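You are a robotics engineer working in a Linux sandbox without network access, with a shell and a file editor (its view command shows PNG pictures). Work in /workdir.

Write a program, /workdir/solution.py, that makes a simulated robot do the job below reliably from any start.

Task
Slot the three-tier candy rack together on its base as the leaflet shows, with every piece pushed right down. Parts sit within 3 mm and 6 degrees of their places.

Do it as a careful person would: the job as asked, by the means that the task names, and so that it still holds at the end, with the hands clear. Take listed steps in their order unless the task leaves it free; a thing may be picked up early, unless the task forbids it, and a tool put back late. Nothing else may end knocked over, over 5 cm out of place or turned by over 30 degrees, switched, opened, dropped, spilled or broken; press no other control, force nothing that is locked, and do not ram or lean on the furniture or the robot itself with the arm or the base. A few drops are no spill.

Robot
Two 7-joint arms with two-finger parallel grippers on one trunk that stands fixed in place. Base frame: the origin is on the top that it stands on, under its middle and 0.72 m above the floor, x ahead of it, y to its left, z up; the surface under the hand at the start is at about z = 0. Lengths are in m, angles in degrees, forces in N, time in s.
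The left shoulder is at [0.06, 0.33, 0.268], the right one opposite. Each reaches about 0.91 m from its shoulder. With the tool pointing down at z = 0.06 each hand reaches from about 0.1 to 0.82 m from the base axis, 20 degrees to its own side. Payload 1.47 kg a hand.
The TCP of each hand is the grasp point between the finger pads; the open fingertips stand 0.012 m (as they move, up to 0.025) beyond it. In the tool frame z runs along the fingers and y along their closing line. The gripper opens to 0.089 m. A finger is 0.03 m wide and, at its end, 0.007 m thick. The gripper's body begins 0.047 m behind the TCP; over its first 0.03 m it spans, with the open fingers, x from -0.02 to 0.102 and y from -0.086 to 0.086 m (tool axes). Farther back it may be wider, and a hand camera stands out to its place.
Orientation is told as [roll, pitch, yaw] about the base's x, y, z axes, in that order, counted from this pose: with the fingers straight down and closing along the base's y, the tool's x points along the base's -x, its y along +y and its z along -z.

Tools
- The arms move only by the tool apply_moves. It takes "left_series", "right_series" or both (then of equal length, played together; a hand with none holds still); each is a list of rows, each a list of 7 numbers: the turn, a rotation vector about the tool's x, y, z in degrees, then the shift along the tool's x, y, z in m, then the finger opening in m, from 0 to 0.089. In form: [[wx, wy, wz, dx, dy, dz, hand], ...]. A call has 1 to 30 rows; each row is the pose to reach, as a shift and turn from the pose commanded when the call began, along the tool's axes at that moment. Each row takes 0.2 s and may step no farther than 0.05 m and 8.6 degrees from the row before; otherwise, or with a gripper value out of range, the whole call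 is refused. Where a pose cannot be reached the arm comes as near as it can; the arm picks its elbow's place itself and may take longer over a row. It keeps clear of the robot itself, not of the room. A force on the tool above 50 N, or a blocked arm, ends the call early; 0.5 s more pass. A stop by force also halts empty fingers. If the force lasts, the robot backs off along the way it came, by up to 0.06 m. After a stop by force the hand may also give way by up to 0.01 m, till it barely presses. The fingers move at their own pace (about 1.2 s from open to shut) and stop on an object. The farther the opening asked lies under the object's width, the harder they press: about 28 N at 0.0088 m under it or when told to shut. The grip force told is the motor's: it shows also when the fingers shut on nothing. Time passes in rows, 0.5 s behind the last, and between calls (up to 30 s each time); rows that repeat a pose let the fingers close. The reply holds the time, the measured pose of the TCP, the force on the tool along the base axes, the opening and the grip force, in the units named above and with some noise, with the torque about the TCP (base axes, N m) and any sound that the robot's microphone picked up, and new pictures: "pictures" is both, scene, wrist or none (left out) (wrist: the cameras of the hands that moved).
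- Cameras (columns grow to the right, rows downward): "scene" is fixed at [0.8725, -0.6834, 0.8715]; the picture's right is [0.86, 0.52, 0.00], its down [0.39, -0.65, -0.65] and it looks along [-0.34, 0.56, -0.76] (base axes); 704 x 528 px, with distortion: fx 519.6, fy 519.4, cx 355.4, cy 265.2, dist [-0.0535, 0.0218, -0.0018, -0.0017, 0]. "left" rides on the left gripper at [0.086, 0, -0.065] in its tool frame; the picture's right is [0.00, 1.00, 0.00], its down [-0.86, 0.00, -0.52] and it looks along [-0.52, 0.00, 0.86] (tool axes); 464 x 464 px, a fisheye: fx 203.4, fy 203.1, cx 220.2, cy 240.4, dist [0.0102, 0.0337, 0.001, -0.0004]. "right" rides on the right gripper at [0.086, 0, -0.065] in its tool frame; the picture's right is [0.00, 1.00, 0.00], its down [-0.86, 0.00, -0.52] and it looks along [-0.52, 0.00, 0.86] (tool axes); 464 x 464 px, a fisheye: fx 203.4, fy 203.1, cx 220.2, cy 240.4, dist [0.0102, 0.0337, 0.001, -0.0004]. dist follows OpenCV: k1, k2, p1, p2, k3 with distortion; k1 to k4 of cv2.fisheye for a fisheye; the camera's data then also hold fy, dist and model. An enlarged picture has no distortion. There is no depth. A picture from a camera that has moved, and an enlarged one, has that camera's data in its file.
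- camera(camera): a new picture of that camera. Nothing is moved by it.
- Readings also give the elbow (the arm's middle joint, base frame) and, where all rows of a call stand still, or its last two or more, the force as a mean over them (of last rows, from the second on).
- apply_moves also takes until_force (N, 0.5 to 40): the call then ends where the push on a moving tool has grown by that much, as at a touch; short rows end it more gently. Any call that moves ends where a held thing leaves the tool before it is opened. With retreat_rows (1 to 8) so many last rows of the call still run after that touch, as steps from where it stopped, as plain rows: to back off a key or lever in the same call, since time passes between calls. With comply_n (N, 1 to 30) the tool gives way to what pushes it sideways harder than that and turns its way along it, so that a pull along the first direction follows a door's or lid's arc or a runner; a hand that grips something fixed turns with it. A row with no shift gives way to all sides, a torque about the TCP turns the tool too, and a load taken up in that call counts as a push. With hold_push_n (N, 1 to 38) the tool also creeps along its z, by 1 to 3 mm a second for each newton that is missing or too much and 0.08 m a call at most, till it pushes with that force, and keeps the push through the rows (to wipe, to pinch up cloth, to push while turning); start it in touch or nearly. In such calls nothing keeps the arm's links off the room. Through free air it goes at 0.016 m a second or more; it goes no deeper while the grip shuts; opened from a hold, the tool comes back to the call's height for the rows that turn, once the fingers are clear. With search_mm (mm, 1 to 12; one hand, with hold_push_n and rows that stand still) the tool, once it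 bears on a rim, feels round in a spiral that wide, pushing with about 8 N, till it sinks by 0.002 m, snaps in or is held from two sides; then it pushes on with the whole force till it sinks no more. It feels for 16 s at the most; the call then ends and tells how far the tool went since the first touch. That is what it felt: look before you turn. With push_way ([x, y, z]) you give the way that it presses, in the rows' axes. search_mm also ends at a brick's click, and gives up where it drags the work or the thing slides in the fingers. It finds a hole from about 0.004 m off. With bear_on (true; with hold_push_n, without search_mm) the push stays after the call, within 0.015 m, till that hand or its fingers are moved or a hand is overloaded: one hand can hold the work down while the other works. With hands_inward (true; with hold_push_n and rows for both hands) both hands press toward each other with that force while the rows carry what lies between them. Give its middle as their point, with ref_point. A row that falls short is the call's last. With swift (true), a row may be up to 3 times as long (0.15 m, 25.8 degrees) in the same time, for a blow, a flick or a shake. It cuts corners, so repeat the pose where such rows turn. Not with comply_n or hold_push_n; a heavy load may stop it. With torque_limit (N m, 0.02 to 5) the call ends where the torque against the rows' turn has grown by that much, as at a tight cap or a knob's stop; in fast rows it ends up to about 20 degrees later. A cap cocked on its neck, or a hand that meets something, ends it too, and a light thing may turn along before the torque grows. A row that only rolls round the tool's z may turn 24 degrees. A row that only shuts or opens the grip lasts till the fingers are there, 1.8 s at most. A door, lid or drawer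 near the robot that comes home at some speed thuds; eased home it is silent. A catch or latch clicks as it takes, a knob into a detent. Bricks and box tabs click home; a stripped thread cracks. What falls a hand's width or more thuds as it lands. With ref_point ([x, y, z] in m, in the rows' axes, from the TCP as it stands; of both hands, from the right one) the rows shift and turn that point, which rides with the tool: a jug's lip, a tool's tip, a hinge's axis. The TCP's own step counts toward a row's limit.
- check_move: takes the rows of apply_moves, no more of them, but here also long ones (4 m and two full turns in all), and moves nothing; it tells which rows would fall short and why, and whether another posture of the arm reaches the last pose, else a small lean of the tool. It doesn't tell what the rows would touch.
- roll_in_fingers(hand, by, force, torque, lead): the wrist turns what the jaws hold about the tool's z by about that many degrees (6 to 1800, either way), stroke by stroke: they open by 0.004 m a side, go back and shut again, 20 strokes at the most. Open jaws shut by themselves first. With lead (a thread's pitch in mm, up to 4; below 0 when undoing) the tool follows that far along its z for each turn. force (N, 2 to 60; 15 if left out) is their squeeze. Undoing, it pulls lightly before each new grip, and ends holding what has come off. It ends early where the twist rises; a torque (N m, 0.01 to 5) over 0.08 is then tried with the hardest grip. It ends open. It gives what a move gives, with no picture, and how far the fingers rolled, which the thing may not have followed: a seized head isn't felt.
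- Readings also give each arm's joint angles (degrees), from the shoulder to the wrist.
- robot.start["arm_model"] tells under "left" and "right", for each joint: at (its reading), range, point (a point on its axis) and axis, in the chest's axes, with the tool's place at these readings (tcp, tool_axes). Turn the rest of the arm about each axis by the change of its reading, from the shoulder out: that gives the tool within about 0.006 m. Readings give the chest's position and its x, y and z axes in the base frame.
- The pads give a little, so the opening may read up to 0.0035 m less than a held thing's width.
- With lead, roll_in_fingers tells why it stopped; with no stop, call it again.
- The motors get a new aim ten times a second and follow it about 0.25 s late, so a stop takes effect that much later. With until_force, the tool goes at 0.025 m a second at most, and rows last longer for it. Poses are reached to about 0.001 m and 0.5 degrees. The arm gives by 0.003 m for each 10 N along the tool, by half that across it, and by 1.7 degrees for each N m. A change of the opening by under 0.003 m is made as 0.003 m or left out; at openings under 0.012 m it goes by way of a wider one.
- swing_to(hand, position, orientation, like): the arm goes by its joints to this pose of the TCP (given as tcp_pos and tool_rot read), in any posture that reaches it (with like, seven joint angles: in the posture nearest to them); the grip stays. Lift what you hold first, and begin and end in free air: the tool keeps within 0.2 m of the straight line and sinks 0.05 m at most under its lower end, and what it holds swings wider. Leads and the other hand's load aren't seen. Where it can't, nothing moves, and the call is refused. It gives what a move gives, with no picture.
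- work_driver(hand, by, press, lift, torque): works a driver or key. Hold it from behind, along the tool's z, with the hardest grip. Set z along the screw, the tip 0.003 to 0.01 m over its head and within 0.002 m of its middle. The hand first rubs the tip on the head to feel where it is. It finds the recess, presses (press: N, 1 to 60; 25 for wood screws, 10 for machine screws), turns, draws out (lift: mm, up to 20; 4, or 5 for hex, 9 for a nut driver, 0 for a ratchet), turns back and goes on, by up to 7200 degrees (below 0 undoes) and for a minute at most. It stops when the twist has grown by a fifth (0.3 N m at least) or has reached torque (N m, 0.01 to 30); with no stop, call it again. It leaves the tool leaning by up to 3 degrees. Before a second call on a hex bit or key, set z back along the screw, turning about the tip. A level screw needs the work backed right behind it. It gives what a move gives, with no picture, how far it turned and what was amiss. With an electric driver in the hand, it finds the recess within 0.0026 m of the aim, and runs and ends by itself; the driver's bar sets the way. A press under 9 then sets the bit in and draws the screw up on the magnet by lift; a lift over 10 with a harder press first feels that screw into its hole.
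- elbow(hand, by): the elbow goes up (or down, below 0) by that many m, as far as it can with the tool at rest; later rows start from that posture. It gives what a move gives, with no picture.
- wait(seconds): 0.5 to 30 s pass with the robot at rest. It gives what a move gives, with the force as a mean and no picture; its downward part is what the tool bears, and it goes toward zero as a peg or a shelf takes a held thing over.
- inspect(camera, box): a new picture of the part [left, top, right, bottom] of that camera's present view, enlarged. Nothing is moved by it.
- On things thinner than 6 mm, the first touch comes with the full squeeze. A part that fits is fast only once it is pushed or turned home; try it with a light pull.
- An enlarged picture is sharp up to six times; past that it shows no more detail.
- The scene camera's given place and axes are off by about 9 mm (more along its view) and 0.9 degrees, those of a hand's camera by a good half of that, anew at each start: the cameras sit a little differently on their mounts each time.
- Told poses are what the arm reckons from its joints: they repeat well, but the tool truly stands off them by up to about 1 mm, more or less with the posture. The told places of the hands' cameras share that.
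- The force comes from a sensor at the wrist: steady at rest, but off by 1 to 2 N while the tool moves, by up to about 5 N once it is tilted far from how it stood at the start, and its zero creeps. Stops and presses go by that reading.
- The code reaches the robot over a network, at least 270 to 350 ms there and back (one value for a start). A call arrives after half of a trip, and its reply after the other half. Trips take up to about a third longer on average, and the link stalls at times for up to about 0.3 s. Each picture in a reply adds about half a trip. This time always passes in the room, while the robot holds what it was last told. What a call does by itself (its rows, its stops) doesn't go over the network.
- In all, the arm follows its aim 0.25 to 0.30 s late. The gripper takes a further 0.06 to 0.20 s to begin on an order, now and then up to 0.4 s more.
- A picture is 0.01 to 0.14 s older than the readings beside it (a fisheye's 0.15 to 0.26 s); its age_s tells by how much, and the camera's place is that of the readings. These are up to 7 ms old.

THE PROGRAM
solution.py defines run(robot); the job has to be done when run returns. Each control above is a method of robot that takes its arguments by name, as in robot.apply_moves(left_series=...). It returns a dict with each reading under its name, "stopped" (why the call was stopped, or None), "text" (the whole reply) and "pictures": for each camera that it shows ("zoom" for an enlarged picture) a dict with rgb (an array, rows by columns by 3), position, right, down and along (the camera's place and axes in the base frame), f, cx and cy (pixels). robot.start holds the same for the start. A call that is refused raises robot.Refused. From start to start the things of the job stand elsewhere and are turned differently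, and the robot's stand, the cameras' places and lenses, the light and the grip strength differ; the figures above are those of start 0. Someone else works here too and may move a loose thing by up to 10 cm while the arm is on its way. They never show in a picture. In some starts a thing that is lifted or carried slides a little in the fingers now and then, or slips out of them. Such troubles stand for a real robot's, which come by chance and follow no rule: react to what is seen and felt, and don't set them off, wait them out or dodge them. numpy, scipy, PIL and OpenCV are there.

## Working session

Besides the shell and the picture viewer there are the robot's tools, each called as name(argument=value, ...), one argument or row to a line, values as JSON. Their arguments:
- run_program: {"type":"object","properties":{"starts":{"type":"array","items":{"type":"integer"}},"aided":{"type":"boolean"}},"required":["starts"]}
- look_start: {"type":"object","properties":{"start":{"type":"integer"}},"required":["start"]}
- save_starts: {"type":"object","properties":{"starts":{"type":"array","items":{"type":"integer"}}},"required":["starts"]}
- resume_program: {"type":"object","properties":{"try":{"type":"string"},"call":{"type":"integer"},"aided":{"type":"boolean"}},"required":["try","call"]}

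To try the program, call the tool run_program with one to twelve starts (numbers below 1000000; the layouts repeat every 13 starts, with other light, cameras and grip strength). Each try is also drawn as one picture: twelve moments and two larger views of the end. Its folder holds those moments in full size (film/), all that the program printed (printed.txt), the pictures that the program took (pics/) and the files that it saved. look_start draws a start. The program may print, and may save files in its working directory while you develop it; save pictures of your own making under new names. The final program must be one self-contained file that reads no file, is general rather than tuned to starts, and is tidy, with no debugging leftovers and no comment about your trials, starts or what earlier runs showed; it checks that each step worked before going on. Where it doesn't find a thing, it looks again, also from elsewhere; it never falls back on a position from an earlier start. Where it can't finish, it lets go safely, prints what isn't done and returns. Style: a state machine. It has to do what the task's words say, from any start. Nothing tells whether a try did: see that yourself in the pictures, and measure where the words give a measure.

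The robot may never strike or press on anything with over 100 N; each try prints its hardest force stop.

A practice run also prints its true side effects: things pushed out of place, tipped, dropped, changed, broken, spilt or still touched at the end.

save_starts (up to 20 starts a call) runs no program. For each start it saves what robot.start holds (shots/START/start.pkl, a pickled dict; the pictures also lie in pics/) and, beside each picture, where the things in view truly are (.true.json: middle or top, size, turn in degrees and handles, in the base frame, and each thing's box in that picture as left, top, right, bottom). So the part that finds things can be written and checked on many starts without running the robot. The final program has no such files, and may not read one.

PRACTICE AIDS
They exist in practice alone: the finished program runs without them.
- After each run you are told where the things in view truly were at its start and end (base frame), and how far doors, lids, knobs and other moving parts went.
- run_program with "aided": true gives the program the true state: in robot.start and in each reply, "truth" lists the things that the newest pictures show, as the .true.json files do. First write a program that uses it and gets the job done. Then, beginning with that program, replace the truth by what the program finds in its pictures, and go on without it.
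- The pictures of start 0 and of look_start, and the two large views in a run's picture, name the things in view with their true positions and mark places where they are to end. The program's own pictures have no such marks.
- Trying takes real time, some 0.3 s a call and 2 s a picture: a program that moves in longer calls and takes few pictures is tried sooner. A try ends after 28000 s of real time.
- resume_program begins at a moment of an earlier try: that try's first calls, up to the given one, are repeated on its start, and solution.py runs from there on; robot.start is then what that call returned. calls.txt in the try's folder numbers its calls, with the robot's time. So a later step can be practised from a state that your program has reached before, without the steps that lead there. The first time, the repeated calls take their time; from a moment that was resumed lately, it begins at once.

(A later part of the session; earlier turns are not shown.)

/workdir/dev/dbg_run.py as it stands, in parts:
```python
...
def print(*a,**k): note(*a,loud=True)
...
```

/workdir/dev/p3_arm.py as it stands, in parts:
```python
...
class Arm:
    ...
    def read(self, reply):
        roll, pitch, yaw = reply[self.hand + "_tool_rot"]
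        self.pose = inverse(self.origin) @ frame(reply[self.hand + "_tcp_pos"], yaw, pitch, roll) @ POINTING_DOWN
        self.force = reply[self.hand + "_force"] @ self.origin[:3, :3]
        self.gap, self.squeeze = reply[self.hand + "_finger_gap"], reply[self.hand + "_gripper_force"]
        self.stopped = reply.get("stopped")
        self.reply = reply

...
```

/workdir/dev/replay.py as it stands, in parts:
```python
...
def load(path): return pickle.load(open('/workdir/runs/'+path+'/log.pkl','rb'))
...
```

```bash
cd /workdir/dev && cat dbg_run.py x2.py replay.py t28.py t30.py dbg.py ed.py
```

```text
# ======== debugging wrapper (not part of the final program)
import pickle, time, traceback, sys
np.set_printoptions(precision=1,suppress=True,linewidth=200)
QUIET=[]; NOTES=[]; HOOK=[None]; DROP=[None]; SETUP=[]; print_=print
class Halt(Exception): pass
def note(*a,loud=False):
    t=' '.join(str(x) for x in a); NOTES.append(t)
    if loud: print_(t)
def print(*a,**k): note(*a,loud=True)
class Proxy:
    def __init__(s,robot):
        s._r=robot; s.Refused=robot.Refused; s.log=[]; s.truth=robot.start.get('truth'); s.clock=0; s.tag=''
        s.start={k:v for k,v in robot.start.items() if k!='truth'}; s.log.append(('start','',{},dict(robot.start)))
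    def __getattr__(s,name):
        def call(**kw):
            if DROP[0] and name=='apply_moves':
                rep=DROP[0](kw)
                if rep: return rep
            return s.raw(name,**kw)
        return call
    def raw(s,name,**kw):
        try: rep=getattr(s._r,name)(**kw)
        except s.Refused as e: note('   REFUSED',name,s.tag,str(e)[:200],loud=True); raise
        s.log.append((name,s.tag,kw,dict(rep))); s.truth=rep.get('truth',s.truth); s.clock=rep.get('clock',s.clock)
        odd=[l for l in rep['text'].split('\n') if any(w in l for w in('sound','heard','out of reach','thud','microphone','left the tool','short by'))]
        if odd and name!='check_move': note('   TEXT',len(s.log)-1,s.tag,odd[0][:150],loud='left the tool' in odd[0])
        if HOOK[0]: HOOK[0]()
        return {k:v for k,v in rep.items() if k!='truth'}
def true_jig(truth):
    b=[t for t in truth if t['name']=='candy rack base'][0]; psi=round((b['yaw']-90)/45)*45
    return frame((0.535,-0.055,0.029)) if psi==0 else frame((0.4812,0.0066,0.029),psi)
TNAME={'side':'side','two-slot shelf':'shelf','one-slot shelf':'shelf','lip':'lip','header':'header','divider':'divider','leaflet':'leaflet'}
def centre_of(shape): return np.array({'side':(0,0,55),'lip':(0,0,37.5),'header':(0,0,56),'divider':(0,0,9),'leaflet':(0,17.6,9.9)}.get(shape.name,(0,0,-4.5)))*MM
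def run(robot):
    px=Proxy(robot); job=Job(px); T=true_jig(px.truth) if px.truth else None; states=[]; known=[dict(t) for t in px.truth or []]; measures=[]
    px.T=T; px.first=px.truth
    def nearest(shape,pose):
        if T is None: return None,None
        c=carry(pose,centre_of(shape)); ts=[t for t in px.truth or [] if TNAME[shape.name] in t['name']]
        if not ts: return None,None
        t=min(ts,key=lambda t:np.linalg.norm(carry(inverse(T),t['centre'])-c)); return t,(carry(inverse(T),t['centre'])-c)
    def err(shape,pose):
        t,d=nearest(shape,pose); return ' true-est %s tilt %s'%(d/MM,t['tilt']) if t else ''
    def hook():
        st=px.tag.split(' ')[0]
        if px.truth and not QUIET and st in('find','approach','calibrate','survey','register','grasp','search','scout','inspect') and not any(a.grip for a in job.arms):
            for t in px.truth:
                ks=[k for k in known if k['name']==t['name']]; d=min([np.linalg.norm(np.array(k['centre'])-t['centre']) for k in ks] or [0])
                done=any(q.done and TNAME[q.shape.name] in t['name'] and np.linalg.norm(carry(T@q.goal,centre_of(q.shape))-t['centre'])<0.0025 for q in job.pieces)
                if d>0.003 and not done and 'drawer' not in t['name']: note('   MOVED',len(px.log)-1,px.tag,t['name'],'to',carry(inverse(T),t['centre'])/MM,round(t['yaw']-heading(T)),t['tilt'],'by',round(d*1000),loud=True)
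                if d>0.003 or not ks: known.append(dict(t))
    HOOK[0]=hook
    def gr(g): return None if g is None else (g.pose,g.ways,g.width/MM,(g.opening-g.width)/2/MM,g.cost,g.final,g.flush)
    def snapshot():
        p,a=job.piece,job.arm
        return dict(piece=(job.pieces+[job.leaflet]).index(p) if p else None,hand=a.hand if a else None,drift=job.drift,grip=gr(job.grip),scene=job.scene and job.scene.pose,
                    holds={x.hand:(gr(x.grip),x.slip.copy()) for x in job.arms},leaf=(job.leaflet.pose,job.leaflet.lost,job.leaflet.goal,job.leaflet_home),way=job.way,direct=job.direct,
                    loose=[q.loose for q in job.pieces],lost=[q.lost for q in job.pieces],
                    poses=[q.pose for q in job.pieces],goals=[q.goal for q in job.pieces],done=[q.done for q in job.pieces],cal={x.hand:(x.mount,x.origin) for x in job.arms})
    def angles(p): return Rotation.from_matrix(p[:3,:3]).as_euler('xyz',degrees=True).round()
    def wrapstate(name):
        f=getattr(job,name)
        def g():
            px.tag=name+' '+(job.piece.name if job.piece else ''); n0=len(px.log); t0=time.process_time(); before=snapshot()
            try: return f()
            finally:
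                p,a=job.piece,job.arm; msg=''
                if a is not None:
                    if name=='calibrate': msg='%s mount %s'%(a.hand,as_nudge(inverse(CAMERA_MOUNT)@a.mount).round(2).tolist())+(' jig err %s'%as_nudge(inverse(T)@a.origin).round(2).tolist() if T is not None else '')
                    elif name=='scout': msg='leaflet '+('%s %s'%(job.leaflet.pose[:3,3]/MM,angles(job.leaflet.pose))+err(LEAFLET,job.leaflet.pose) if not job.leaflet.lost else 'NONE')
                    elif p is not None and name in('find','approach','search','hand_over','put_down'):
                        g_=job.grip; msg='%s %s %s %s'%(a.hand[0],p.pose[:3,3]/MM,angles(p.pose),'LOST' if p.lost else 'loose'*bool(p.loose))+err(p.shape,p.pose)
                        if g_ in p.kind.grips and name!='search': msg+=' grip %d w%d %s'%(p.kind.grips.index(g_),g_.width/MM,'direct' if job.direct else 'INDIRECT')
                    elif p is not None and a.grip: msg='at %s F %s'%(as_nudge(inverse(p.goal)@job.drift@a.pose@a.hold),a.force)+err(p.shape,job.drift@a.pose@a.hold)
                    elif p is not None and name=='release': msg=err(p.shape,p.goal)
                note(n0,px.tag,px.clock,msg,'cpu %.1f'%(time.process_time()-t0),loud=name in LOUD)
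                states.append(dict(name=name,n0=n0,n1=len(px.log),before=before,**snapshot()))
        setattr(job,name,g)
    for f in SETUP: f(job,px)
    for n in STATES:
        if hasattr(job,n): wrapstate(n)
    m0=job.measure
    def measure(*a,**k):
        measures.append(dict(n=len(px.log)-1,**snapshot())); r=m0(*a,**k)
        note('      measure',len(px.log)-1,'slip',job.arm.slip,'drift',as_nudge(inverse(job.arm.pose)@job.drift@job.arm.pose),'q %.2f'%r); return r
    job.measure=measure
    f0=job.follow_board
    def follow():
        o=job.arms[0].origin; r=f0()
        if r:
            d=inverse(o)@job.arms[0].origin; note('   BOARD',len(px.log)-1,as_nudge(d),loud=True)
            if T is not None: T[:]=T@d
        return r
    job.follow_board=follow
    M0=Match.__init__
    def minit(s,*a,**k):
        M0(s,*a,**k)
        if px.tag.split(' ')[0] not in('survey','calibrate','search','register','scout'): note('      match',s.shape.name,s.change,'err',s.errors,'sup %.2f slots %.2f seen %.2f'%(s.support,s.slots,s.seen))
    Match.__init__=minit
    try: job.run()
    except Halt as e: note('halt',e,loud=True)
    except Exception: note(traceback.format_exc(),loud=True)
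    finally:
        Match.__init__=M0
        if T is not None and all(p.done for p in job.pieces):
            es=[nearest(p.shape,p.goal) for p in job.pieces]
            note('TRUE worst %.1f mm, tilt %s, clock %d'%(max(np.abs(d).max()/MM if t else 99 for t,d in es),max(t['tilt'] if t else 99 for t,d in es),px.clock),loud=True)
        pickle.dump((px.log,states,measures),open('log.pkl','wb')); open('notes.txt','w').write('\n'.join(NOTES)+'\n')
STATES='survey calibrate scout register choose find search approach grasp lift hand_over put_down transport align insert release recover shift drag inspect finish'.split()
LOUD=['search','hand_over','put_down']
def seed_of(px): return int(px.start['pictures']['scene']['rgb'].astype(np.int64).sum())
def drops(choose):
    """choose(rng,job) -> {piece name: rows of carrying after which the fingers are opened}"""
    def setup(job,px):
        plan=choose(np.random.default_rng(seed_of(px)),job)
        def hook(kw):
            p=job.piece
            if p is None or p.name not in plan or px.tag.split(' ')[0] not in('lift','transport','align') or not job.arm.grip: return None
            key=job.arm.hand+'_series'; rows=kw.get(key)
            if rows is None: return None
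            if plan[p.name]>=len(rows): plan[p.name]-=len(rows); return None
            k=plan.pop(p.name); shut=rows[0][6]
            px.raw('apply_moves',**{key:[r if i<k else r[:6]+[job.arm.grip.width+0.014] for i,r in enumerate(rows[:k+4])]},pictures='none')
            rep=px.raw('apply_moves',**{key:[[0]*6+[shut]]},pictures='none'); rep['stopped']='dropped on purpose'
            note('   DROP',len(px.log)-1,px.tag,'tool at',carry(inverse(job.arm.origin),rep[job.arm.hand+'_tcp_pos'])/MM,loud=True)
            return rep
        DROP[0]=hook
    SETUP.append(setup)
def halt_when(test):
    def setup(job,px):
        f=job.choose
        def g():
            if test(job): raise Halt()
            return f()
        job.choose=g
    SETUP.append(setup)
drops(lambda rng,job:{p.name:int(rng.integers(10,34)) for p in job.pieces if rng.random()<(0.25 if p.shape is SIDE else 0.4 if p.shape is HEADER else 0.25)})
LOUD[:]=[]
QUIET.append(1)
# offline helpers: rebuild views from a debug log
for f in 'p1_model p2_vision p3_arm p4_kit p5_job dbg'.split(): exec(compile(open('/workdir/dev/%s.py'%f).read(),'/workdir/dev/%s.py'%f,'exec'))
class FakeRobot:
    class Refused(Exception): pass
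    def __init__(s,start): s.start=start; s.next=None
    def inspect(s,**k): return s.next
OLD2NEW=frame(roll=60.3-90)@frame((0,0.0015,0.1525))
def load(path): return pickle.load(open('/workdir/runs/'+path+'/log.pkl','rb'))
def job_at(log,snap,n):
    job=Job(FakeRobot(log[0][3]))
    for a in job.arms:
        a.rebase(snap['cal'][a.hand][1]); a.mount=snap['cal'][a.hand][0]
        a.read([l[3] for l in log[:n+1] if a.hand+'_tcp_pos' in l[3]][-1]); a.aim=a.pose
        if a.hand==snap['hand']: job.arm=a
    for p,a,b,c in zip(job.pieces,snap['poses'],snap['goals'],snap['done']): p.pose,p.goal,p.done=a,b,c
    p=job.piece=(job.pieces+[job.leaflet])[snap['piece']] if snap['piece'] is not None else None
    job.drift,job.scene.pose=snap['drift'],snap['scene']
    if 'holds' in snap:
        for q,a,b in zip(job.pieces,snap['loose'],snap['lost']): q.loose,q.lost=a,b
        job.way,job.direct=snap['way'],snap['direct']
        if 'leaf' in snap: job.leaflet.pose,job.leaflet.lost,job.leaflet.goal,job.leaflet_home=snap['leaf']
        elif snap['leaflet'] is not None and abs(snap['leaflet'][1,3])<0.7: job.leaflet.pose,job.leaflet.lost=snap['leaflet']@OLD2NEW,False
        mk=lambda g: None if g is None else Grip(*g)
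        job.grip=mk(snap['grip'])
        for a in job.arms: a.grip,a.slip=mk(snap['holds'][a.hand][0]),snap['holds'][a.hand][1].copy(); a.shape=p.shape if p else None
    elif p is not None and snap['grip'] is not None:
        job.grip=job.arm.grip=Grip(snap['grip'],[-EZ],6,8,0,True,False); job.arm.slip=snap['slip'].copy(); job.arm.shape=p.shape
    return job
def state_at(states,n): return [s for s in states if s['n0']<=n<s['n1']][-1]
def wrist_at(job,log,n):
    h=[h for h in log[n][3]['pictures'] if h in('left','right')][0]; a=[a for a in job.arms if a.hand==h][0]; a.read(log[n][3]); return a.view(log[n][3]['pictures'][h])
def zoom_at(job,log,n):
    job.robot.next=log[n][3]
    cam=log[n][2]['camera']
    if cam=='scene':
        for a in job.arms: a.read([l[3] for l in log[:n+1] if a.hand+'_tcp_pos' in l[3]][-1])
        return job.overlook(BASE.points)[0]
    k=max(i for i in range(n) if cam in (log[i][3].get('pictures') or {})); w=wrist_at(job,log,k); job.arm=[a for a in job.arms if a.hand==cam][0]
    return job.close_up(w,w.pose[:3,3]+0.3*w.pose[:3,2],0.1)
def remeasure(log,m):
    job=job_at(log,m,m['n']); w=wrist_at(job,log,m['n']); job.robot.next=log[m['n']+1][3]; job.quality=job.measure(w); return job
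def shots(run):
    out={}
    for k,d in pickle.load(open('/workdir/runs/%s/shots.pkl'%run,'rb')).items():
        v=View.__new__(View); v.__dict__=d; v.novel=np.ones((*v.image.shape[:2],1),np.float32); v.hiders=[]; out[k]=v
    return out
exec(open('replay.py').read())
def show(run,ns):
    log,states,ms=load(run)
    for n in ns:
        name,tag,kw,r=log[n]; h=kw.get('hand') or ('left' if 'left_series' in kw else 'right')
        st=state_at(states,n); o=st['cal'][h][1]
        rows=kw.get(h+'_series')
        print(n,name,tag,h,'rows',len(rows) if rows else '', np.round(rows[-1],3) if rows else '',{k:v for k,v in kw.items() if 'series' not in k and k not in('pictures','hand','position','orientation','like')})
        if h+'_tcp_pos' in r: print('     ->',(carry(inverse(o),r[h+'_tcp_pos'])/MM).round(1),r[h+'_tool_rot'],'F',r[h+'_force'],'q',np.round(r[h+'_joint angles']),r['stopped'],'|',' '.join(l for l in r['text'].split('\n') if ':' not in l[:22])[:160])
if __name__=='__main__': show(sys.argv[1],range(int(sys.argv[2]),int(sys.argv[3])))
exec(open('replay.py').read())
TN={'side':'side','two-slot shelf':'shelf','one-slot shelf':'shelf','lip':'lip','header':'header','divider':'divider'}
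def centre_of(shape): return np.array({'side':(0,0,55),'lip':(0,0,37.5),'header':(0,0,56),'divider':(0,0,9)}.get(shape.name,(0,0,-4.5)))*MM
def ang(p): return Rotation.from_matrix(p[:3,:3]).as_euler('xyz',degrees=True).round()
def cases(pattern):
    for path in sorted(glob.glob('../runs/%s/log.pkl'%pattern)):
        run=path.split('/')[2]; log,states,ms=load(run); seen=set()
        for st in states:
            if st['name']!='search' or st['piece'] in seen: continue
            seen.add(st['piece'])
            ns=[n for n in range(st['n0'],st['n1']) if log[n][0]=='inspect'][:5]
            if len(ns)<3: continue
            job=job_at(log,st['before'],st['n0']-1); p=job.piece; o=job.arms[0].origin
            if run=='018_start15' and p.name=='divider 1': job.pieces[8].pose=job.pieces[8].kind.stock[0]; job.pieces[8].lost=False
            job.leaflet.pose,job.leaflet.lost=pickle.load(open('leaf_true.pkl','rb'))[run]@OLD2NEW if run<'019' else job.leaflet.pose,False
            views=[zoom_at(job,log,n) for n in ns]
            ts=[t for n in range(st['n0'],st['n1']) for t in log[n][3].get('truth',[]) if TN[p.shape.name] in t['name']]
            others=[carry(q.pose,centre_of(q.shape)) for q in job.pieces if q is not p]
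            ts=[(carry(inverse(o),t['centre']),t) for t in ts]
            ts=[t for t in ts if min(np.linalg.norm(t[0]-x) for x in others)>0.006]
            yield run,st,job,views,(ts[0] if ts else None)
if __name__=='__main__':
  for run,st,job,views,t in cases(sys.argv[1]):
    p=job.piece; centre=p.middle()*[1,1,0]+0.03*EZ; t0=time.time()
    ms=job.discover(views,p.shape,centre,0.2,p.kind.stock+[p.goal]); m=ms[0] if ms else None; rival=[x for x in ms if misfit(p.shape,x.pose,m.pose)>0.004]
    print(run[4:],st['n0'],p.name,'last',(p.middle()/MM).round(),'true',t and ((t[0]/MM).round().tolist(),t[1]['tilt']),'->',m and ('%.2f ev %.2f rival %.2f'%(m.support,m.evidence,rival[0].evidence if rival else 0),ang(m.pose).tolist(),t and round(np.linalg.norm(carry(m.pose,centre_of(p.shape))-t[0])/MM,1)))
    if m:
        p.found_at(m.pose)
        if p.settle(): print('      settled'); continue
        t0=time.time()
        try: a=job.plan(); print('      plan',a.hand,p.kind.grips.index(job.grip),'w%d'%(job.grip.width/MM),job.direct,'t %.0f'%(time.time()-t0))
        except Trouble as e: print('      ',e,'t %.0f'%(time.time()-t0))
import pickle, glob, sys, time
from PIL import Image, ImageDraw
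np.set_printoptions(precision=2,suppress=True,linewidth=170)
def mont(ims,cols,out='/tmp/m.png'):
    ims=[i if isinstance(i,Image.Image) else Image.fromarray(i) for i in ims]
    w=max(i.width for i in ims); h=max(i.height for i in ims)
    W=Image.new('RGB',(w*cols,h*((len(ims)+cols-1)//cols)))
    for j,i in enumerate(ims): W.paste(i,(w*(j%cols),h*(j//cols)))
    W.save(out)
def draw(ss,x,k=2,crop=None,text=''):
    v=ss[0].view
    im=Image.fromarray(cv2.resize(v.data['rgb'],None,fx=k,fy=k,interpolation=cv2.INTER_CUBIC)); d=ImageDraw.Draw(im)
    for s in ss:
        if s.view is not v: continue
        s.choose(x); s.search(1.5)
        if not len(s.points): continue
        ok=(s.weight>0.15*s.share)&(np.abs(s.misses(x))<0.8)
        for p,o in zip((s.pixels+.5)*k-.5,ok): d.rectangle([p[0]-.4,p[1]-.4,p[0]+.6,p[1]+.6],fill=(0,255,255) if o else (255,0,0))
    if crop: im=im.crop([c*k for c in crop])
    ImageDraw.Draw(im).text((3,3),text,fill='yellow')
    return im
def toolpose(r,h):
    a=r[h+'_tool_rot']; return tool(r[h+'_tcp_pos'],0)*1 if 0 else frame(r[h+'_tcp_pos'],a[2],a[1],a[0])@POINTING_DOWN
def load8(path='../runs/008_start0/log.pkl'):
    L=pickle.load(open(path,'rb')); out=[]; st={}
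    for t,r in L:
        st.update({k:v for k,v in r.items() if k!='pictures'})
        if r.get('pictures'):
            h,p=list(r['pictures'].items())[0]; v=View(p); v.tag=t; v.hand=h; v.tool=toolpose(st,h); v.gap=st[h+'_finger_gap']; v.hiders=[(v.tool,gripper_boxes(v.gap))]; v.truth=st.get('truth'); out.append(v)
    return out
MOUNT=np.eye(4); _a=np.radians(31.2)
MOUNT[:3,:3]=np.array([[0,1,0],[-np.cos(_a),0,-np.sin(_a)],[-np.sin(_a),0,np.cos(_a)]]).T; MOUNT[:3,3]=(0.086,0,-0.065)
def P(u,v,z,yaw): return frame((u*MM,v*MM,z*MM),yaw)
def load8c():
    V=load8(); cal=pickle.load(open('cal8.pkl','rb')); J0=frame((0.535,-0.055,0.029))
    for v in V:
        x,off=cal[v.hand]; v.told[:3,3]-=off; v.pose=v.told@nudge(x[:6]); v.J=J0@nudge(x[6:]); v.tool=v.told@inverse(MOUNT); v.hiders=[(v.tool,gripper_boxes(v.gap))]
    return V
def wire(im,view,pose,boxes,k=1,col='red'):
    d=ImageDraw.Draw(im)
    for b in boxes:
        for ax in range(3):
            for i in (0,1):
                for j in (0,1):
                    o=[a for a in range(3) if a!=ax]; p=np.zeros((12,3)); p[:,ax]=np.linspace(b[0,ax],b[1,ax],12); p[:,o[0]]=b[i,o[0]]; p[:,o[1]]=b[j,o[1]]
                    q=carry(inverse(view.pose)@pose,p)
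                    if (q[:,2]>0.005).all(): d.line([tuple(x) for x in (view.project(q)+.5)*k-.5],fill=col)
    return im
def big(view,k=1): return Image.fromarray(cv2.resize(view.data['rgb'],None,fx=k,fy=k,interpolation=cv2.INTER_CUBIC))
def ortho(v,z,xr,yr,s=2.0,st=20):
    X,Y=np.meshgrid(np.arange(*xr,1/s),np.arange(*yr,1/s)); P=np.dstack([X,Y,0*X+z])*MM
    im=Image.fromarray(cv2.remap(v.data['rgb'],v.project(carry(inverse(v.pose),P)).astype(np.float32),None,cv2.INTER_CUBIC)); d=ImageDraw.Draw(im)
    for t in range(-1000,1000,st):
        x=(t-xr[0])*s; y=(t-yr[0])*s
        d.text((x+2,2),str(t),fill='blue'); d.text((2,y),str(t),fill='blue')
        for t2 in range(-1000,1000,st): y2=(t2-yr[0])*s; d.rectangle([x-1,y2-1,x,y2],fill='blue')
    return im
def sub(f,a,b,n=1):
    s=open('/workdir/dev/'+f).read(); assert s.count(a)>=1,(f,a); open('/workdir/dev/'+f,'w').write(s.replace(a,b,n))
```

```bash
cd /workdir/runs/022_start43 && ls && grep -n "lip 2" notes.txt | head -5; awk '/choose lip 1/{f=1} f' notes.txt | sed -n 1,90p | cut -c1-220
```

```text
calls.txt
film
film.png
log.pkl
notes.txt
pics
printed.txt
solution.py
129:191 find lip 2 496.3 r [  78.4 -298.4  -15.5] [ 0.  0. 90.]  true-est [-0.4 -1.6  1. ] tilt 0 grip 2 w6 direct cpu 0.3
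131:194 approach lip 2 498.7 r [  78.1 -297.7  -15.6] [ 0.  0. 90.]  true-est [-0.1 -2.3  1.1] tilt 0 grip 2 w6 direct cpu 0.1
132:195 grasp lip 2 504.3 at [-298.1  -47.   -41.4   -0.    -0.    -0. ] F [-0.1  0.1 -0.2] true-est [-0.  -1.9  1.5] tilt 0 cpu 0.0
133:197 lift lip 2 508.6 at [-298.6  -47.2  109.3   -0.    -0.     0.1] F [-0.   0.1 -1.1] true-est [-0.2 -2.4  0.8] tilt 0 cpu 0.0
135:199 transport lip 2 512.2 at [ -2.   -1.5 110.2  -0.1  -0.1   0. ] F [-0.5  0.5 -1. ] true-est [ 0.6 -0.9 -0.1] tilt 0 cpu 2.0
191 choose lip 1 490.1  cpu 0.0
      match lip [ 1.6 -0.4 -0.5  0.   0.1 -0.1] err [0.4 0.6 0.7 0.5 0.4 0.1] sup 0.98 slots 0.00 seen 0.32
191 find lip 2 496.3 r [  78.4 -298.4  -15.5] [ 0.  0. 90.]  true-est [-0.4 -1.6  1. ] tilt 0 grip 2 w6 direct cpu 0.3
      match lip [ 0.7  0.3 -0.2  0.  -0.   0.1] err [1.  0.2 0.5 0.2 0.2 0.1] sup 0.95 slots 0.00 seen 0.31
194 approach lip 2 498.7 r [  78.1 -297.7  -15.6] [ 0.  0. 90.]  true-est [-0.1 -2.3  1.1] tilt 0 grip 2 w6 direct cpu 0.1
195 grasp lip 2 504.3 at [-298.1  -47.   -41.4   -0.    -0.    -0. ] F [-0.1  0.1 -0.2] true-est [-0.  -1.9  1.5] tilt 0 cpu 0.0
197 lift lip 2 508.6 at [-298.6  -47.2  109.3   -0.    -0.     0.1] F [-0.   0.1 -1.1] true-est [-0.2 -2.4  0.8] tilt 0 cpu 0.0
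      measure 200 slip [ 2.3  0.3 -1.7  0.1  0.1  0.1] drift [ 0.4  0.1 -0.3  0.1 -0.1 -0. ] q 0.83
199 transport lip 2 512.2 at [ -2.   -1.5 110.2  -0.1  -0.1   0. ] F [-0.5  0.5 -1. ] true-est [ 0.6 -0.9 -0.1] tilt 0 cpu 2.0
      measure 203 slip [ 2.2 -0.2 -2.3 -0.2  0.  -0.1] drift [ 0.7  0.  -0.1  0.1 -0.1  0.1] q 0.80
201 align lip 2 518.5 at [-0.2 -1.8 68.6  0.2 -0.2  0.1] F [-0.4  0.4 -1. ] true-est [ 0.1 -0.7 -0.5] tilt 0 cpu 1.9
      measure 208 slip [ 2.6  0.4 -2.9  0.2  0.1  0. ] drift [ 0.8 -0.7  0.4  0.1 -0.1  0. ] q 0.67
204 insert lip 2 551.4 at [ 0.6 -0.1  2.5 -0.8 -0.1  0.2] F [-0.8 -2.4  9.3] true-est [-0.6  0.5 -0.4] tilt 1 cpu 1.7
lip 2: it stops 3 mm above its seat
210 recover lip 2 553.2 at [ 0.6  0.   2.5 -0.8 -0.1  0.2] F [ 0.3 -1.8  8.8] true-est [-0.5  0.5 -0.4] tilt 1 cpu 0.0
211 lift lip 2 555.7 at [ 0.6  1.5 31.4 -0.7 -0.1 -0.1] F [ 4.2 -0.1 -2.4] true-est [-0.   0.5 -0.3] tilt 1 cpu 0.0
      measure 213 slip [ 2.3 -0.  -3.2  0.1  0.2 -0.2] drift [ 1.3 -1.   0.4  0.2 -0.1  0. ] q 0.78
212 transport lip 2 558.1 at [ -0.4  -1.7 103.7   0.3   0.1   0.1] F [-0.6  0.1 -1.1] true-est [-0.9  0.3 -1.6] tilt 0 cpu 1.6
      measure 216 slip [ 2.6  0.4 -3.1  0.1  0.  -0. ] drift [ 1.2 -1.2  0.2  0.  -0.1 -0. ] q 0.74
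214 align lip 2 563.9 at [ 1.1  0.5 68.9  0.5 -0.   0. ] F [-0.  -0.2 -1. ] true-est [-0.8  0.9 -0.8] tilt 0 cpu 1.6
      measure 221 slip [ 2.7 -0.1 -3.4  0.1  0.3 -0.2] drift [ 1.3 -1.1  0.2  0.2 -0.1  0. ] q 0.72
217 insert lip 2 597.1 at [ 0.1 -0.4  3.2  1.7  0.2 -0.5] F [-2.  -0.1  3.2] true-est [-1.5  0.8 -2.1] tilt 2 cpu 1.6
lip 2: it stops 3 mm above its seat
223 recover lip 2 598.9 at [ 0.1 -0.4  3.2  1.7  0.2 -0.5] F [-2.1 -0.2  3.1] true-est [-1.5  0.8 -2.1] tilt 2 cpu 0.0
224 lift lip 2 601.4 at [-0.3 -0.1 37.7  1.6  0.2  0. ] F [-0.2  0.3 -1. ] true-est [-1.1  1.2 -1.6] tilt 2 cpu 0.0
      measure 226 slip [ 2.1 -0.1 -3.2  0.1  0.4 -0.1] drift [ 1.5 -0.8  0.5  0.1 -0.1 -0.1] q 0.76
225 transport lip 2 603.8 at [ -1.8  -2.3 101.2   0.    0.2   0.6] F [-0.1  0.4 -1.4] true-est [-1.3  0.6 -1.1] tilt 0 cpu 1.7
      measure 229 slip [ 2.3  0.3 -2.8  0.1  0.3  0. ] drift [ 1.3 -0.9  0.1  0.1 -0.1 -0.1] q 0.76
227 align lip 2 609.5 at [-0.6 -1.4 66.8  0.1  0.1  0.5] F [-0.   0.2 -1.1] true-est [-0.5  0.6 -0.7] tilt 0 cpu 1.6
      measure 234 slip [ 1.4  0.3 -3.6 -0.   0.8  0. ] drift [ 1.2 -1.   0.7  0.  -0.1 -0. ] q 0.67
230 insert lip 2 641.9 at [ 1.6 -0.2  3.  -0.6  0.7 -0.7] F [ 2.5 -3.1  8.2] true-est [-0.8 -0.  -0.9] tilt 1 cpu 1.7
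lip 2: it stops 3 mm above its seat
236 recover lip 2 643.9 at [ 1.8 -0.3  3.  -0.7  0.7 -0.7] F [ 2.7 -2.8  8.2] true-est [-0.8 -0.2 -0.9] tilt 1 cpu 0.0
237 lift lip 2 646.4 at [ 2.2  1.5 32.  -0.6  0.7 -0.1] F [ 3.8  0.3 -2.2] true-est [-0.1 -0.6 -0.9] tilt 2 cpu 0.0
      measure 239 slip [ 1.7  0.3 -3.  -0.1  0.8  0. ] drift [ 1.6 -1.   0.1  0.1 -0.1 -0.1] q 0.77
238 transport lip 2 648.8 at [ -1.4  -0.7 102.5   0.7  -0.    0.1] F [-0.4  0.6 -1.1] true-est [-0.2  0.4 -0.4] tilt 1 cpu 1.7
      measure 242 slip [ 1.7  0.3 -3.5  0.   0.9 -0. ] drift [ 1.6 -1.2  0.1  0.1 -0.1 -0.1] q 0.76
240 align lip 2 654.8 at [ 0.5  0.5 68.6  0.6  0.   0.2] F [-0.7  0.4 -0.9] true-est [-0.9  0.4 -1.5] tilt 1 cpu 1.7
243 insert lip 2 659.1 at [ 0.6 -0.1 60.1  0.7  0.   0.2] F [-0.6 -0.1  0.3] true-est [-0.6  0.3 -2. ] tilt 1 cpu 0.0
lip 2: it meets the rack on its way down
244 recover lip 2 661.0 at [ 0.8 -0.  60.1  0.7  0.   0.3] F [-0.5  0.1  0.1] true-est [-0.5  0.1 -2. ] tilt 1 cpu 0.0
245 lift lip 2 663.6 at [ 0.7  0.7 96.4  0.6  0.   0.2] F [-0.   0.5 -1.1] true-est [-0.7  0.2 -1.3] tilt 1 cpu 0.0
      measure 247 slip [ 1.5 -0.2 -3.3 -0.3  1.  -0.2] drift [ 1.6 -0.8  0.1  0.2 -0.1 -0. ] q 0.79
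246 transport lip 2 665.7 at [-1.5 -2.6 95.8 -0.1 -0.2 -0.2] F [-0.4  0.4 -1.2] true-est [-0.5  0.6 -1.7] tilt 0 cpu 1.7
      measure 250 slip [ 2.3 -0.2 -3.9 -0.2  1.  -0.1] drift [ 1.6 -1.2  0.1  0.1 -0.1  0. ] q 0.82
248 align lip 2 671.5 at [-0.5 -1.6 68.6 -0.1 -0.2 -0.2] F [-0.4  0.1 -1.3] true-est [-1.5  1.6 -1.5] tilt 0 cpu 1.7
      measure 255 slip [ 2.1 -0.2 -4.7  0.2  1.2 -0.1] drift [ 2.  -1.2  0.9  0.  -0.1 -0.1] q 0.69
251 insert lip 2 703.9 at [-2.7 -2.4  4.3 -0.3  0.3  0.3] F [-2.7  3.6  6. ] true-est [-2.3  1.6 -2.2] tilt 1 cpu 1.6
lip 2: it stops 4 mm above its seat
257 recover lip 2 705.7 at [-2.9 -2.4  4.3 -0.3  0.3  0.3] F [-3.1  3.3  5.9] true-est [-2.3  1.8 -2.2] tilt 1 cpu 0.0
258 lift lip 2 708.3 at [-7.5 -3.  35.8 -0.3  0.5  0.4] F [-2.   0.2 -1.7] true-est [-1.8  2.2 -1.7] tilt 1 cpu 0.0
      measure 260 slip [ 2.5  0.3 -2.7 -0.   0.4  0. ] drift [ 0.6 -0.6  0.  -0.1 -0.2 -0.1] q 0.78
259 transport lip 2 710.6 at [-4.  -1.9 96.8  0.1 -0.7  0.1] F [-0.3  0.6 -1.1] true-est [ 0.1  0.5 -0.7] tilt 1 cpu 1.7
      measure 263 slip [ 2.2  0.3 -2.8  0.1  0.4  0. ] drift [ 0.5 -0.3  0.7 -0.  -0.2 -0. ] q 0.81
261 align lip 2 716.5 at [ 0.5 -2.3 68.6 -0.1  0.1  0.1] F [-0.   0.7 -0.9] true-est [-0.2 -0.6 -0.5] tilt 0 cpu 1.6
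264 insert lip 2 728.4 at [ 0.1 -0.1  2.2 -0.1  0.2 -0. ] F [-0.4  0.3  0.3] true-est [-0.1 -1.3 -0.1] tilt 0 cpu 0.0
      match lip [ 0.  -0.1 -0.1 -0.2 -0.1 -0.1] err [0.1 0.1 0.1 0.1 0.  0. ] sup 0.80 slots 0.00 seen 0.44
      match lip [  0.   -0.1 -12.1  -0.2  -0.1  -0.1] err [0.1 0.1 0.1 0.1 0.  0. ] sup 0.79 slots 0.00 seen 0.44
267 release lip 2 732.4  true-est [-0.  -1.   0.1] tilt 0 cpu 0.2
270 choose lip 2 732.4  cpu 0.0
      match lip [ 0.8  0.2 -0.5  0.   0.1 -0.1] err [0.5 0.5 0.7 0.4 0.4 0.1] sup 0.98 slots 0.00 seen 0.32
270 find lip 3 739.8 r [  25.8 -299.2  -15.5] [ 0.  0. 90.]  true-est [ 0.2 -0.8  1. ] tilt 0 grip 2 w6 direct cpu 0.2
      match lip [ 0.1 -0.1 -0.1 -0.  -0.   0.1] err [0.4 0.2 0.5 0.2 0.2 0.1] sup 0.94 slots 0.00 seen 0.31
273 approach lip 3 742.1 r [  25.9 -299.1  -15.7] [ 0.  0. 90.]  true-est [ 0.1 -0.9  1.2] tilt 0 grip 2 w6 direct cpu 0.0
274 grasp lip 3 747.9 at [-299.   -57.3  -67.7   -0.    -0.2    0. ] F [ 0.1  0.4 -0. ] true-est [-0.3 -0.8  2.8] tilt 0 cpu 0.0
276 lift lip 3 752.1 at [-299.3  -56.9   83.     0.1   -0.2    0. ] F [-0.   0.7 -0.7] true-est [-1.  -0.6  2.1] tilt 0 cpu 0.0
      measure 279 slip [ 0.7  0.3 -1.8  0.2  0.2  0.1] drift [ 0.5 -0.1  0.  -0.  -0.2 -0.1] q 0.85
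278 transport lip 3 755.7 at [ -1.3  -2.1 105.6  -0.2  -0.1  -0. ] F [-0.1  0.3 -1.1] true-est [ 0.  -0.6 -0.5] tilt 0 cpu 1.8
   DROP 281 align lip 3 tool at [-29.    0.9 217.5]
280 align lip 3 761.8 at [-0.1 -2.1 83.7 -0.2 -0.1 -0. ] F [-0.4  0.8 -0.2] true-est [ -5.    0.2 -50.6] tilt 9 cpu 0.0
lip 3: it slipped out of the fingers
282 recover lip 3 763.6  cpu 0.0
283 choose lip 3 763.6  cpu 0.0
283 find lip 3 763.6 r [-29.    0.  134.1] [-0.  0. 90.] LOST true-est [ -4.9  -0.1 -50.6] tilt 9 grip 2 w6 direct cpu 0.0
283 search lip 3 794.4 r [-28.   -0.8  85.3] [-9.  0. 90.] loose true-est [-0.2  0.8 -1.3] tilt 9 cpu 20.8
301 choose lip 3 794.4  cpu 0.0
      match lip [-0.   0.1 -0.3 -0.   0.1  0.1] err [0.1 0.1 0.1 0.1 0.1 0. ] sup 0.90 slots 0.00 seen 0.61
301 find lip 3 814.8 r [-28.   -0.8  85. ] [-9.  0. 90.] loose true-est [-0.1  0.7 -1.1] tilt 9 grip 2 w6 direct cpu 0.5
      match lip [ 0.   0.1 -0.4 -0.1 -0.1 -0. ] err [0.1 0.1 0.1 0.1 0.1 0. ] sup 0.81 slots 0.00 seen 0.60
304 approach lip 3 817.9 r [-28.1  -0.8  84.7] [-9.  0. 90.] loose true-est [-0.   0.8 -0.7] tilt 9 grip 2 w6 direct cpu 0.3
306 grasp lip 3 824.2 at [-0.8 -2.9 34.2 -9.  -0.1  0. ] F [-0.   0.4 -0.2] true-est [ 0.   0.8 -0.6] tilt 9 cpu 0.0
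308 lift lip 3 828.6 at [ -0.8  21.  182.1  -8.9  -0.1   0.1] F [-0.2  0.5 -1.4] true-est [-0.2  0.8 -0.6] tilt 9 cpu 0.0
      measure 311 slip [-1.1 -0.   0.1  0.2  0.1 -0.1] drift [ 0.5 -0.1  0.1 -0.  -0.2  0. ] q 0.90
310 transport lip 3 830.7 at [  0.6  -2.  181.3  -0.2  -0.    0.2] F [-0.3  0.9 -1. ] true-est [ 0.2 -0.5 -0.2] tilt 0 cpu 1.8
      measure 314 slip [-1.3  0.3 -0.3  0.1  0.   0.1] drift [ 0.3 -0.1  0.5  0.  -0.2 -0.1] q 0.84
312 align lip 3 837.2 at [-0.2 -2.3 68.7 -0.2  0.1  0.2] F [-0.1  0.6 -0.9] true-est [-0.1 -0.8 -0.6] tilt 0 cpu 1.7
315 insert lip 3 849.1 at [ 0.   0.   0.3 -0.2 -0.   0.2] F [-0.6 -0.1  0.3] true-est [ 0.1 -1.  -0.2] tilt 0 cpu 0.0
      match lip [-0.   0.2 -0.1 -0.2 -0.1  0.1] err [0.1 0.1 0.1 0.1 0.  0. ] sup 0.78 slots 0.00 seen 0.44
      match lip [ -0.    0.2 -12.1  -0.2  -0.1   0.1] err [0.1 0.2 0.1 0.1 0.  0. ] sup 0.78 slots 0.00 seen 0.44
318 release lip 3 853.0  true-est [-0.  -1.   0.1] tilt 0 cpu 0.2
```

```bash
cd /workdir/dev && python t28.py 022_start43 200 211 | cut -c1-330; python t28.py 022_start43 264 268 | cut -c1-330; python - <<'E'
exec(open('replay.py').read())
log,st,ms=load('022_start43')
for n in range(203,211):
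    r=log[n][3]
    print(n,[ (t['name'],t['centre'],t['tilt']) for t in r.get('truth',[]) if ('lip' in t['name'] or 'shelf' in t['name'] or 'side' in t['name']) and abs(t['centre'][1])<0.16])
print(log[209][3]['text'][:1500])
E
```

```text
200 inspect transport lip 2 right rows   {'camera': 'scene', 'box': [325, 163, 474, 274]}
201 apply_moves align lip 2 right rows 4 [-0.24  0.01 -0.06 -0.   -0.    0.03  0.  ] {}
     -> [ 33.4   2.4 191.8] [0.0, -0.2, 90.0] F [-0.2, 0.0, -1.0] q [ 21.  22.   9.  90.  -3.  68. 121.] None | right joints allow a turn about the tool's z of: [60.0, -320.0]
202 apply_moves align lip 2 right rows 6 [ 0.    0.    0.   -0.   -0.    0.01  0.  ] {'until_force': 6}
     -> [ 33.    2.5 176.8] [0.0, -0.2, 90.0] F [-0.4, 0.4, -1.0] q [ 21.  22.   9.  92.  -3.  66. 121.] None | right joints allow a turn about the tool's z of: [60.0, -320.0]
203 inspect align lip 2 right rows   {'camera': 'scene', 'box': [325, 185, 472, 295]}
204 apply_moves insert lip 2 right rows 4 [ 0.35  0.05  0.05 -0.    0.    0.01  0.  ] {'until_force': 6}
     -> [ 32.7   2.8 162. ] [0.1, -0.2, 90.0] F [0.3, 0.0, -0.8] q [ 21.  23.   9.  94.  -4.  64. 121.] None | right joints allow a turn about the tool's z of: [60.0, -320.0]
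205 apply_moves insert lip 2 right rows 1 [ 0.  0.  0.  0.  0. -0.  0.] {}
     -> [ 29.9   3.  162.6] [-0.2, -0.2, 89.9] F [1.0, 0.3, -1.3] q [ 22.  22.   9.  94.  -4.  63. 121.] None | right joints allow a turn about the tool's z of: [60.0, -320.0]
206 apply_moves insert lip 2 right rows 30 [0.   0.   0.   0.   0.   0.07 0.  ] {'until_force': 10, 'comply_n': 1.5}
     -> [ 30.2   3.3 110.9] [0.0, -0.1, 89.9] F [1.2, 0.1, 0.5] q [ 22.  26.   8.  98.  -4.  56. 121.] stopped in row 28 (right hand): the force on the tool changed by as much as was asked; the commanded pose now lies on the row's line, as far along as the tool got | right joints allow a turn about the tool's z of: [60.0, -330.0
207 apply_moves insert lip 2 right rows 1 [0. 0. 0. 0. 0. 0. 0.] {}
     -> [ 30.2   3.3 110.9] [0.0, -0.1, 89.9] F [0.6, 0.1, 0.0] q [ 22.  26.   8.  98.  -4.  56. 121.] None | right joints allow a turn about the tool's z of: [60.0, -330.0]
208 inspect insert lip 2 right rows   {'camera': 'scene', 'box': [323, 216, 469, 325]}
209 apply_moves insert lip 2 right rows 1 [0. 0. 0. 0. 0. 0. 0.] {'hold_push_n': 10, 'search_mm': 3, 'push_way': [-0.00035865067529580844, -0.0016214701456075992, 0.9999986211011793]}
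     -> [ 29.6   3.9 110.7] [-0.6, -0.2, 90.2] F [-0.8, -2.4, 9.3] q [ 23.  25.   7.  99.  -4.  56. 121.] None | right joints allow a turn about the tool's z of: [60.0, -330.0] the right tool went since the first touch: [-0.0007, 0.0007, 0.0001]
210 wait recover lip 2 right rows   {'seconds': 1}
     -> [ 29.5   3.9 110.7] [-0.6, -0.2, 90.2] F [0.3, -1.8, 8.8] q [ 23.  25.   7.  99.  -4.  55. 121.] None | 
264 apply_moves insert lip 2 right rows 5 [-0.13  0.02  0.01  0.   -0.    0.01  0.  ] {'until_force': 6}
     -> [ 33.7   2.7 163.3] [-0.1, -0.2, 89.9] F [0.2, 0.5, -1.0] q [ 26.  23.   3.  93.  -1.  64. 119.] None | right joints allow a turn about the tool's z of: [60.0, -320.0]
265 apply_moves insert lip 2 right rows 1 [ 0.  0.  0. -0.  0.  0.  0.] {}
     -> [ 30.8   3.2 163.3] [-0.2, -0.2, 90.0] F [0.1, 0.6, -1.0] q [ 26.  22.   3.  94.  -1.  64. 120.] None | right joints allow a turn about the tool's z of: [60.0, -320.0]
266 apply_moves insert lip 2 right rows 30 [ 0.    0.    0.    0.   -0.    0.07  0.  ] {'until_force': 10, 'comply_n': 1.5}
     -> [ 31.    3.  110.8] [-0.1, -0.1, 89.9] F [-0.4, 0.3, 0.3] q [ 26.  25.   3.  98.  -1.  56. 120.] stopped in row 29 (right hand): the force on the tool changed by as much as was asked; the commanded pose now lies on the row's line, as far along as the tool got | right joints allow a turn about the tool's z of: [60.0, -330
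267 apply_moves release lip 2 right rows 1 [0.   0.   0.   0.   0.   0.   0.02] {}
     -> [ 31.2   2.9 111.2] [-0.1, -0.1, 89.9] F [0.4, 0.6, 0.8] q [ 26.  25.   3.  98.  -1.  56. 120.] None | right joints allow a turn about the tool's z of: [60.0, -330.0]
203 [('stepped rack side', [0.535, -0.155, 0.084], 0), ('stepped rack side', [0.535, 0.045, 0.084], 0), ('slotted rack shelf', [0.535, -0.056, 0.109], 0), ('slotted rack shelf', [0.597, -0.056, 0.084], 0), ('slotted rack shelf', [0.473, -0.056, 0.134], 0), ('rack lip', [0.628, -0.056, 0.067], 0), ('rack lip', [0.568, -0.056, 0.16], 0)]
204 [('stepped rack side', [0.535, -0.155, 0.084], 0), ('stepped rack side', [0.535, 0.045, 0.084], 0), ('slotted rack shelf', [0.535, -0.056, 0.109], 0), ('slotted rack shelf', [0.597, -0.056, 0.084], 0), ('slotted rack shelf', [0.473, -0.056, 0.134], 0), ('rack lip', [0.628, -0.056, 0.067], 0), ('rack lip', [0.568, -0.055, 0.145], 0)]
205 [('stepped rack side', [0.535, -0.155, 0.084], 0), ('stepped rack side', [0.535, 0.045, 0.084], 0), ('slotted rack shelf', [0.535, -0.055, 0.109], 0), ('slotted rack shelf', [0.597, -0.056, 0.084], 0), ('slotted rack shelf', [0.473, -0.056, 0.134], 0), ('rack lip', [0.628, -0.056, 0.067], 0), ('rack lip', [0.565, -0.055, 0.146], 0)]
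206 [('stepped rack side', [0.535, -0.155, 0.084], 0), ('stepped rack side', [0.535, 0.045, 0.084], 0), ('slotted rack shelf', [0.534, -0.056, 0.108], 0), ('slotted rack shelf', [0.596, -0.056, 0.084], 0), ('slotted rack shelf', [0.473, -0.056, 0.134], 0), ('rack lip', [0.628, -0.056, 0.067], 0), ('rack lip', [0.565, -0.055, 0.094], 0)]
207 [('stepped rack side', [0.535, -0.155, 0.084], 0), ('stepped rack side', [0.535, 0.045, 0.084], 0), ('slotted rack shelf', [0.534, -0.056, 0.108], 0), ('slotted rack shelf', [0.596, -0.056, 0.084], 0), ('slotted rack shelf', [0.473, -0.056, 0.134], 0), ('rack lip', [0.628, -0.056, 0.067], 0), ('rack lip', [0.565, -0.055, 0.094], 0)]
208 [('stepped rack side', [0.535, -0.155, 0.084], 0), ('stepped rack side', [0.535, 0.045, 0.084], 0), ('slotted rack shelf', [0.534, -0.056, 0.108], 0), ('slotted rack shelf', [0.596, -0.056, 0.084], 0), ('slotted rack shelf', [0.473, -0.056, 0.134], 0), ('rack lip', [0.628, -0.056, 0.067], 0), ('rack lip', [0.565, -0.055, 0.094], 0)]
209 [('stepped rack side', [0.534, -0.154, 0.084], 0), ('stepped rack side', [0.534, 0.046, 0.084], 0), ('slotted rack shelf', [0.534, -0.054, 0.108], 0), ('slotted rack shelf', [0.596, -0.055, 0.084], 0), ('slotted rack shelf', [0.473, -0.054, 0.134], 0), ('rack lip', [0.628, -0.055, 0.067], 0), ('rack lip', [0.565, -0.054, 0.094], 1)]
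210 [('stepped rack side', [0.534, -0.154, 0.084], 0), ('stepped rack side', [0.534, 0.046, 0.084], 0), ('slotted rack shelf', [0.534, -0.054, 0.108], 0), ('slotted rack shelf', [0.596, -0.054, 0.084], 0), ('slotted rack shelf', [0.473, -0.054, 0.134], 0), ('rack lip', [0.628, -0.055, 0.067], 0), ('rack lip', [0.565, -0.054, 0.094], 1)]
clock: 551.4
left_tcp_pos: [0.3719, 0.5475, 0.3604]
left_tool_rot: [-0.1, 0.2, -145.0]
left_force: [-0.5, 0.4, 0.4]
left_mean force: [-0.5, 0.29, 0.56]
left_moment: [-0.05, -0.08, 0.01]
left_finger_gap: 0.0672
left_gripper_force: 0.0
left_joint angles: [-34.7, -18.8, -0.1, 114.3, -0.1, 84.4, 0.2]
left_elbow: [0.023, 0.3052, 0.5621]
right_tcp_pos: [0.5654, -0.0514, 0.1386]
right_tool_rot: [-0.6, -0.2, 90.2]
right_force: [-0.8, -2.4, 9.3]
right_mean force: [-0.39, -0.26, 6.79]
right_moment: [-0.18, -0.04, -0.3]
right_finger_gap: 0.006
right_gripper_force: 27.5
right_joint angles: [22.6, 25.1, 7.3, 99.0, -3.8, 55.6, 121.2]
right_elbow: [0.2161, -0.258, 0.5109]
right joints allow a turn about the tool's z of: [60.0, -330.0]
the right tool went since the first touch: [-0.0007, 0.0007, 0.0001]
chest position: [0.0001, -0.0, 0.2682]
chest axes: [[1.0, 0.0, 0.0002], [0.0, 1.0, 0.0], [-0.0002, 0.0, 1.0]]
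```

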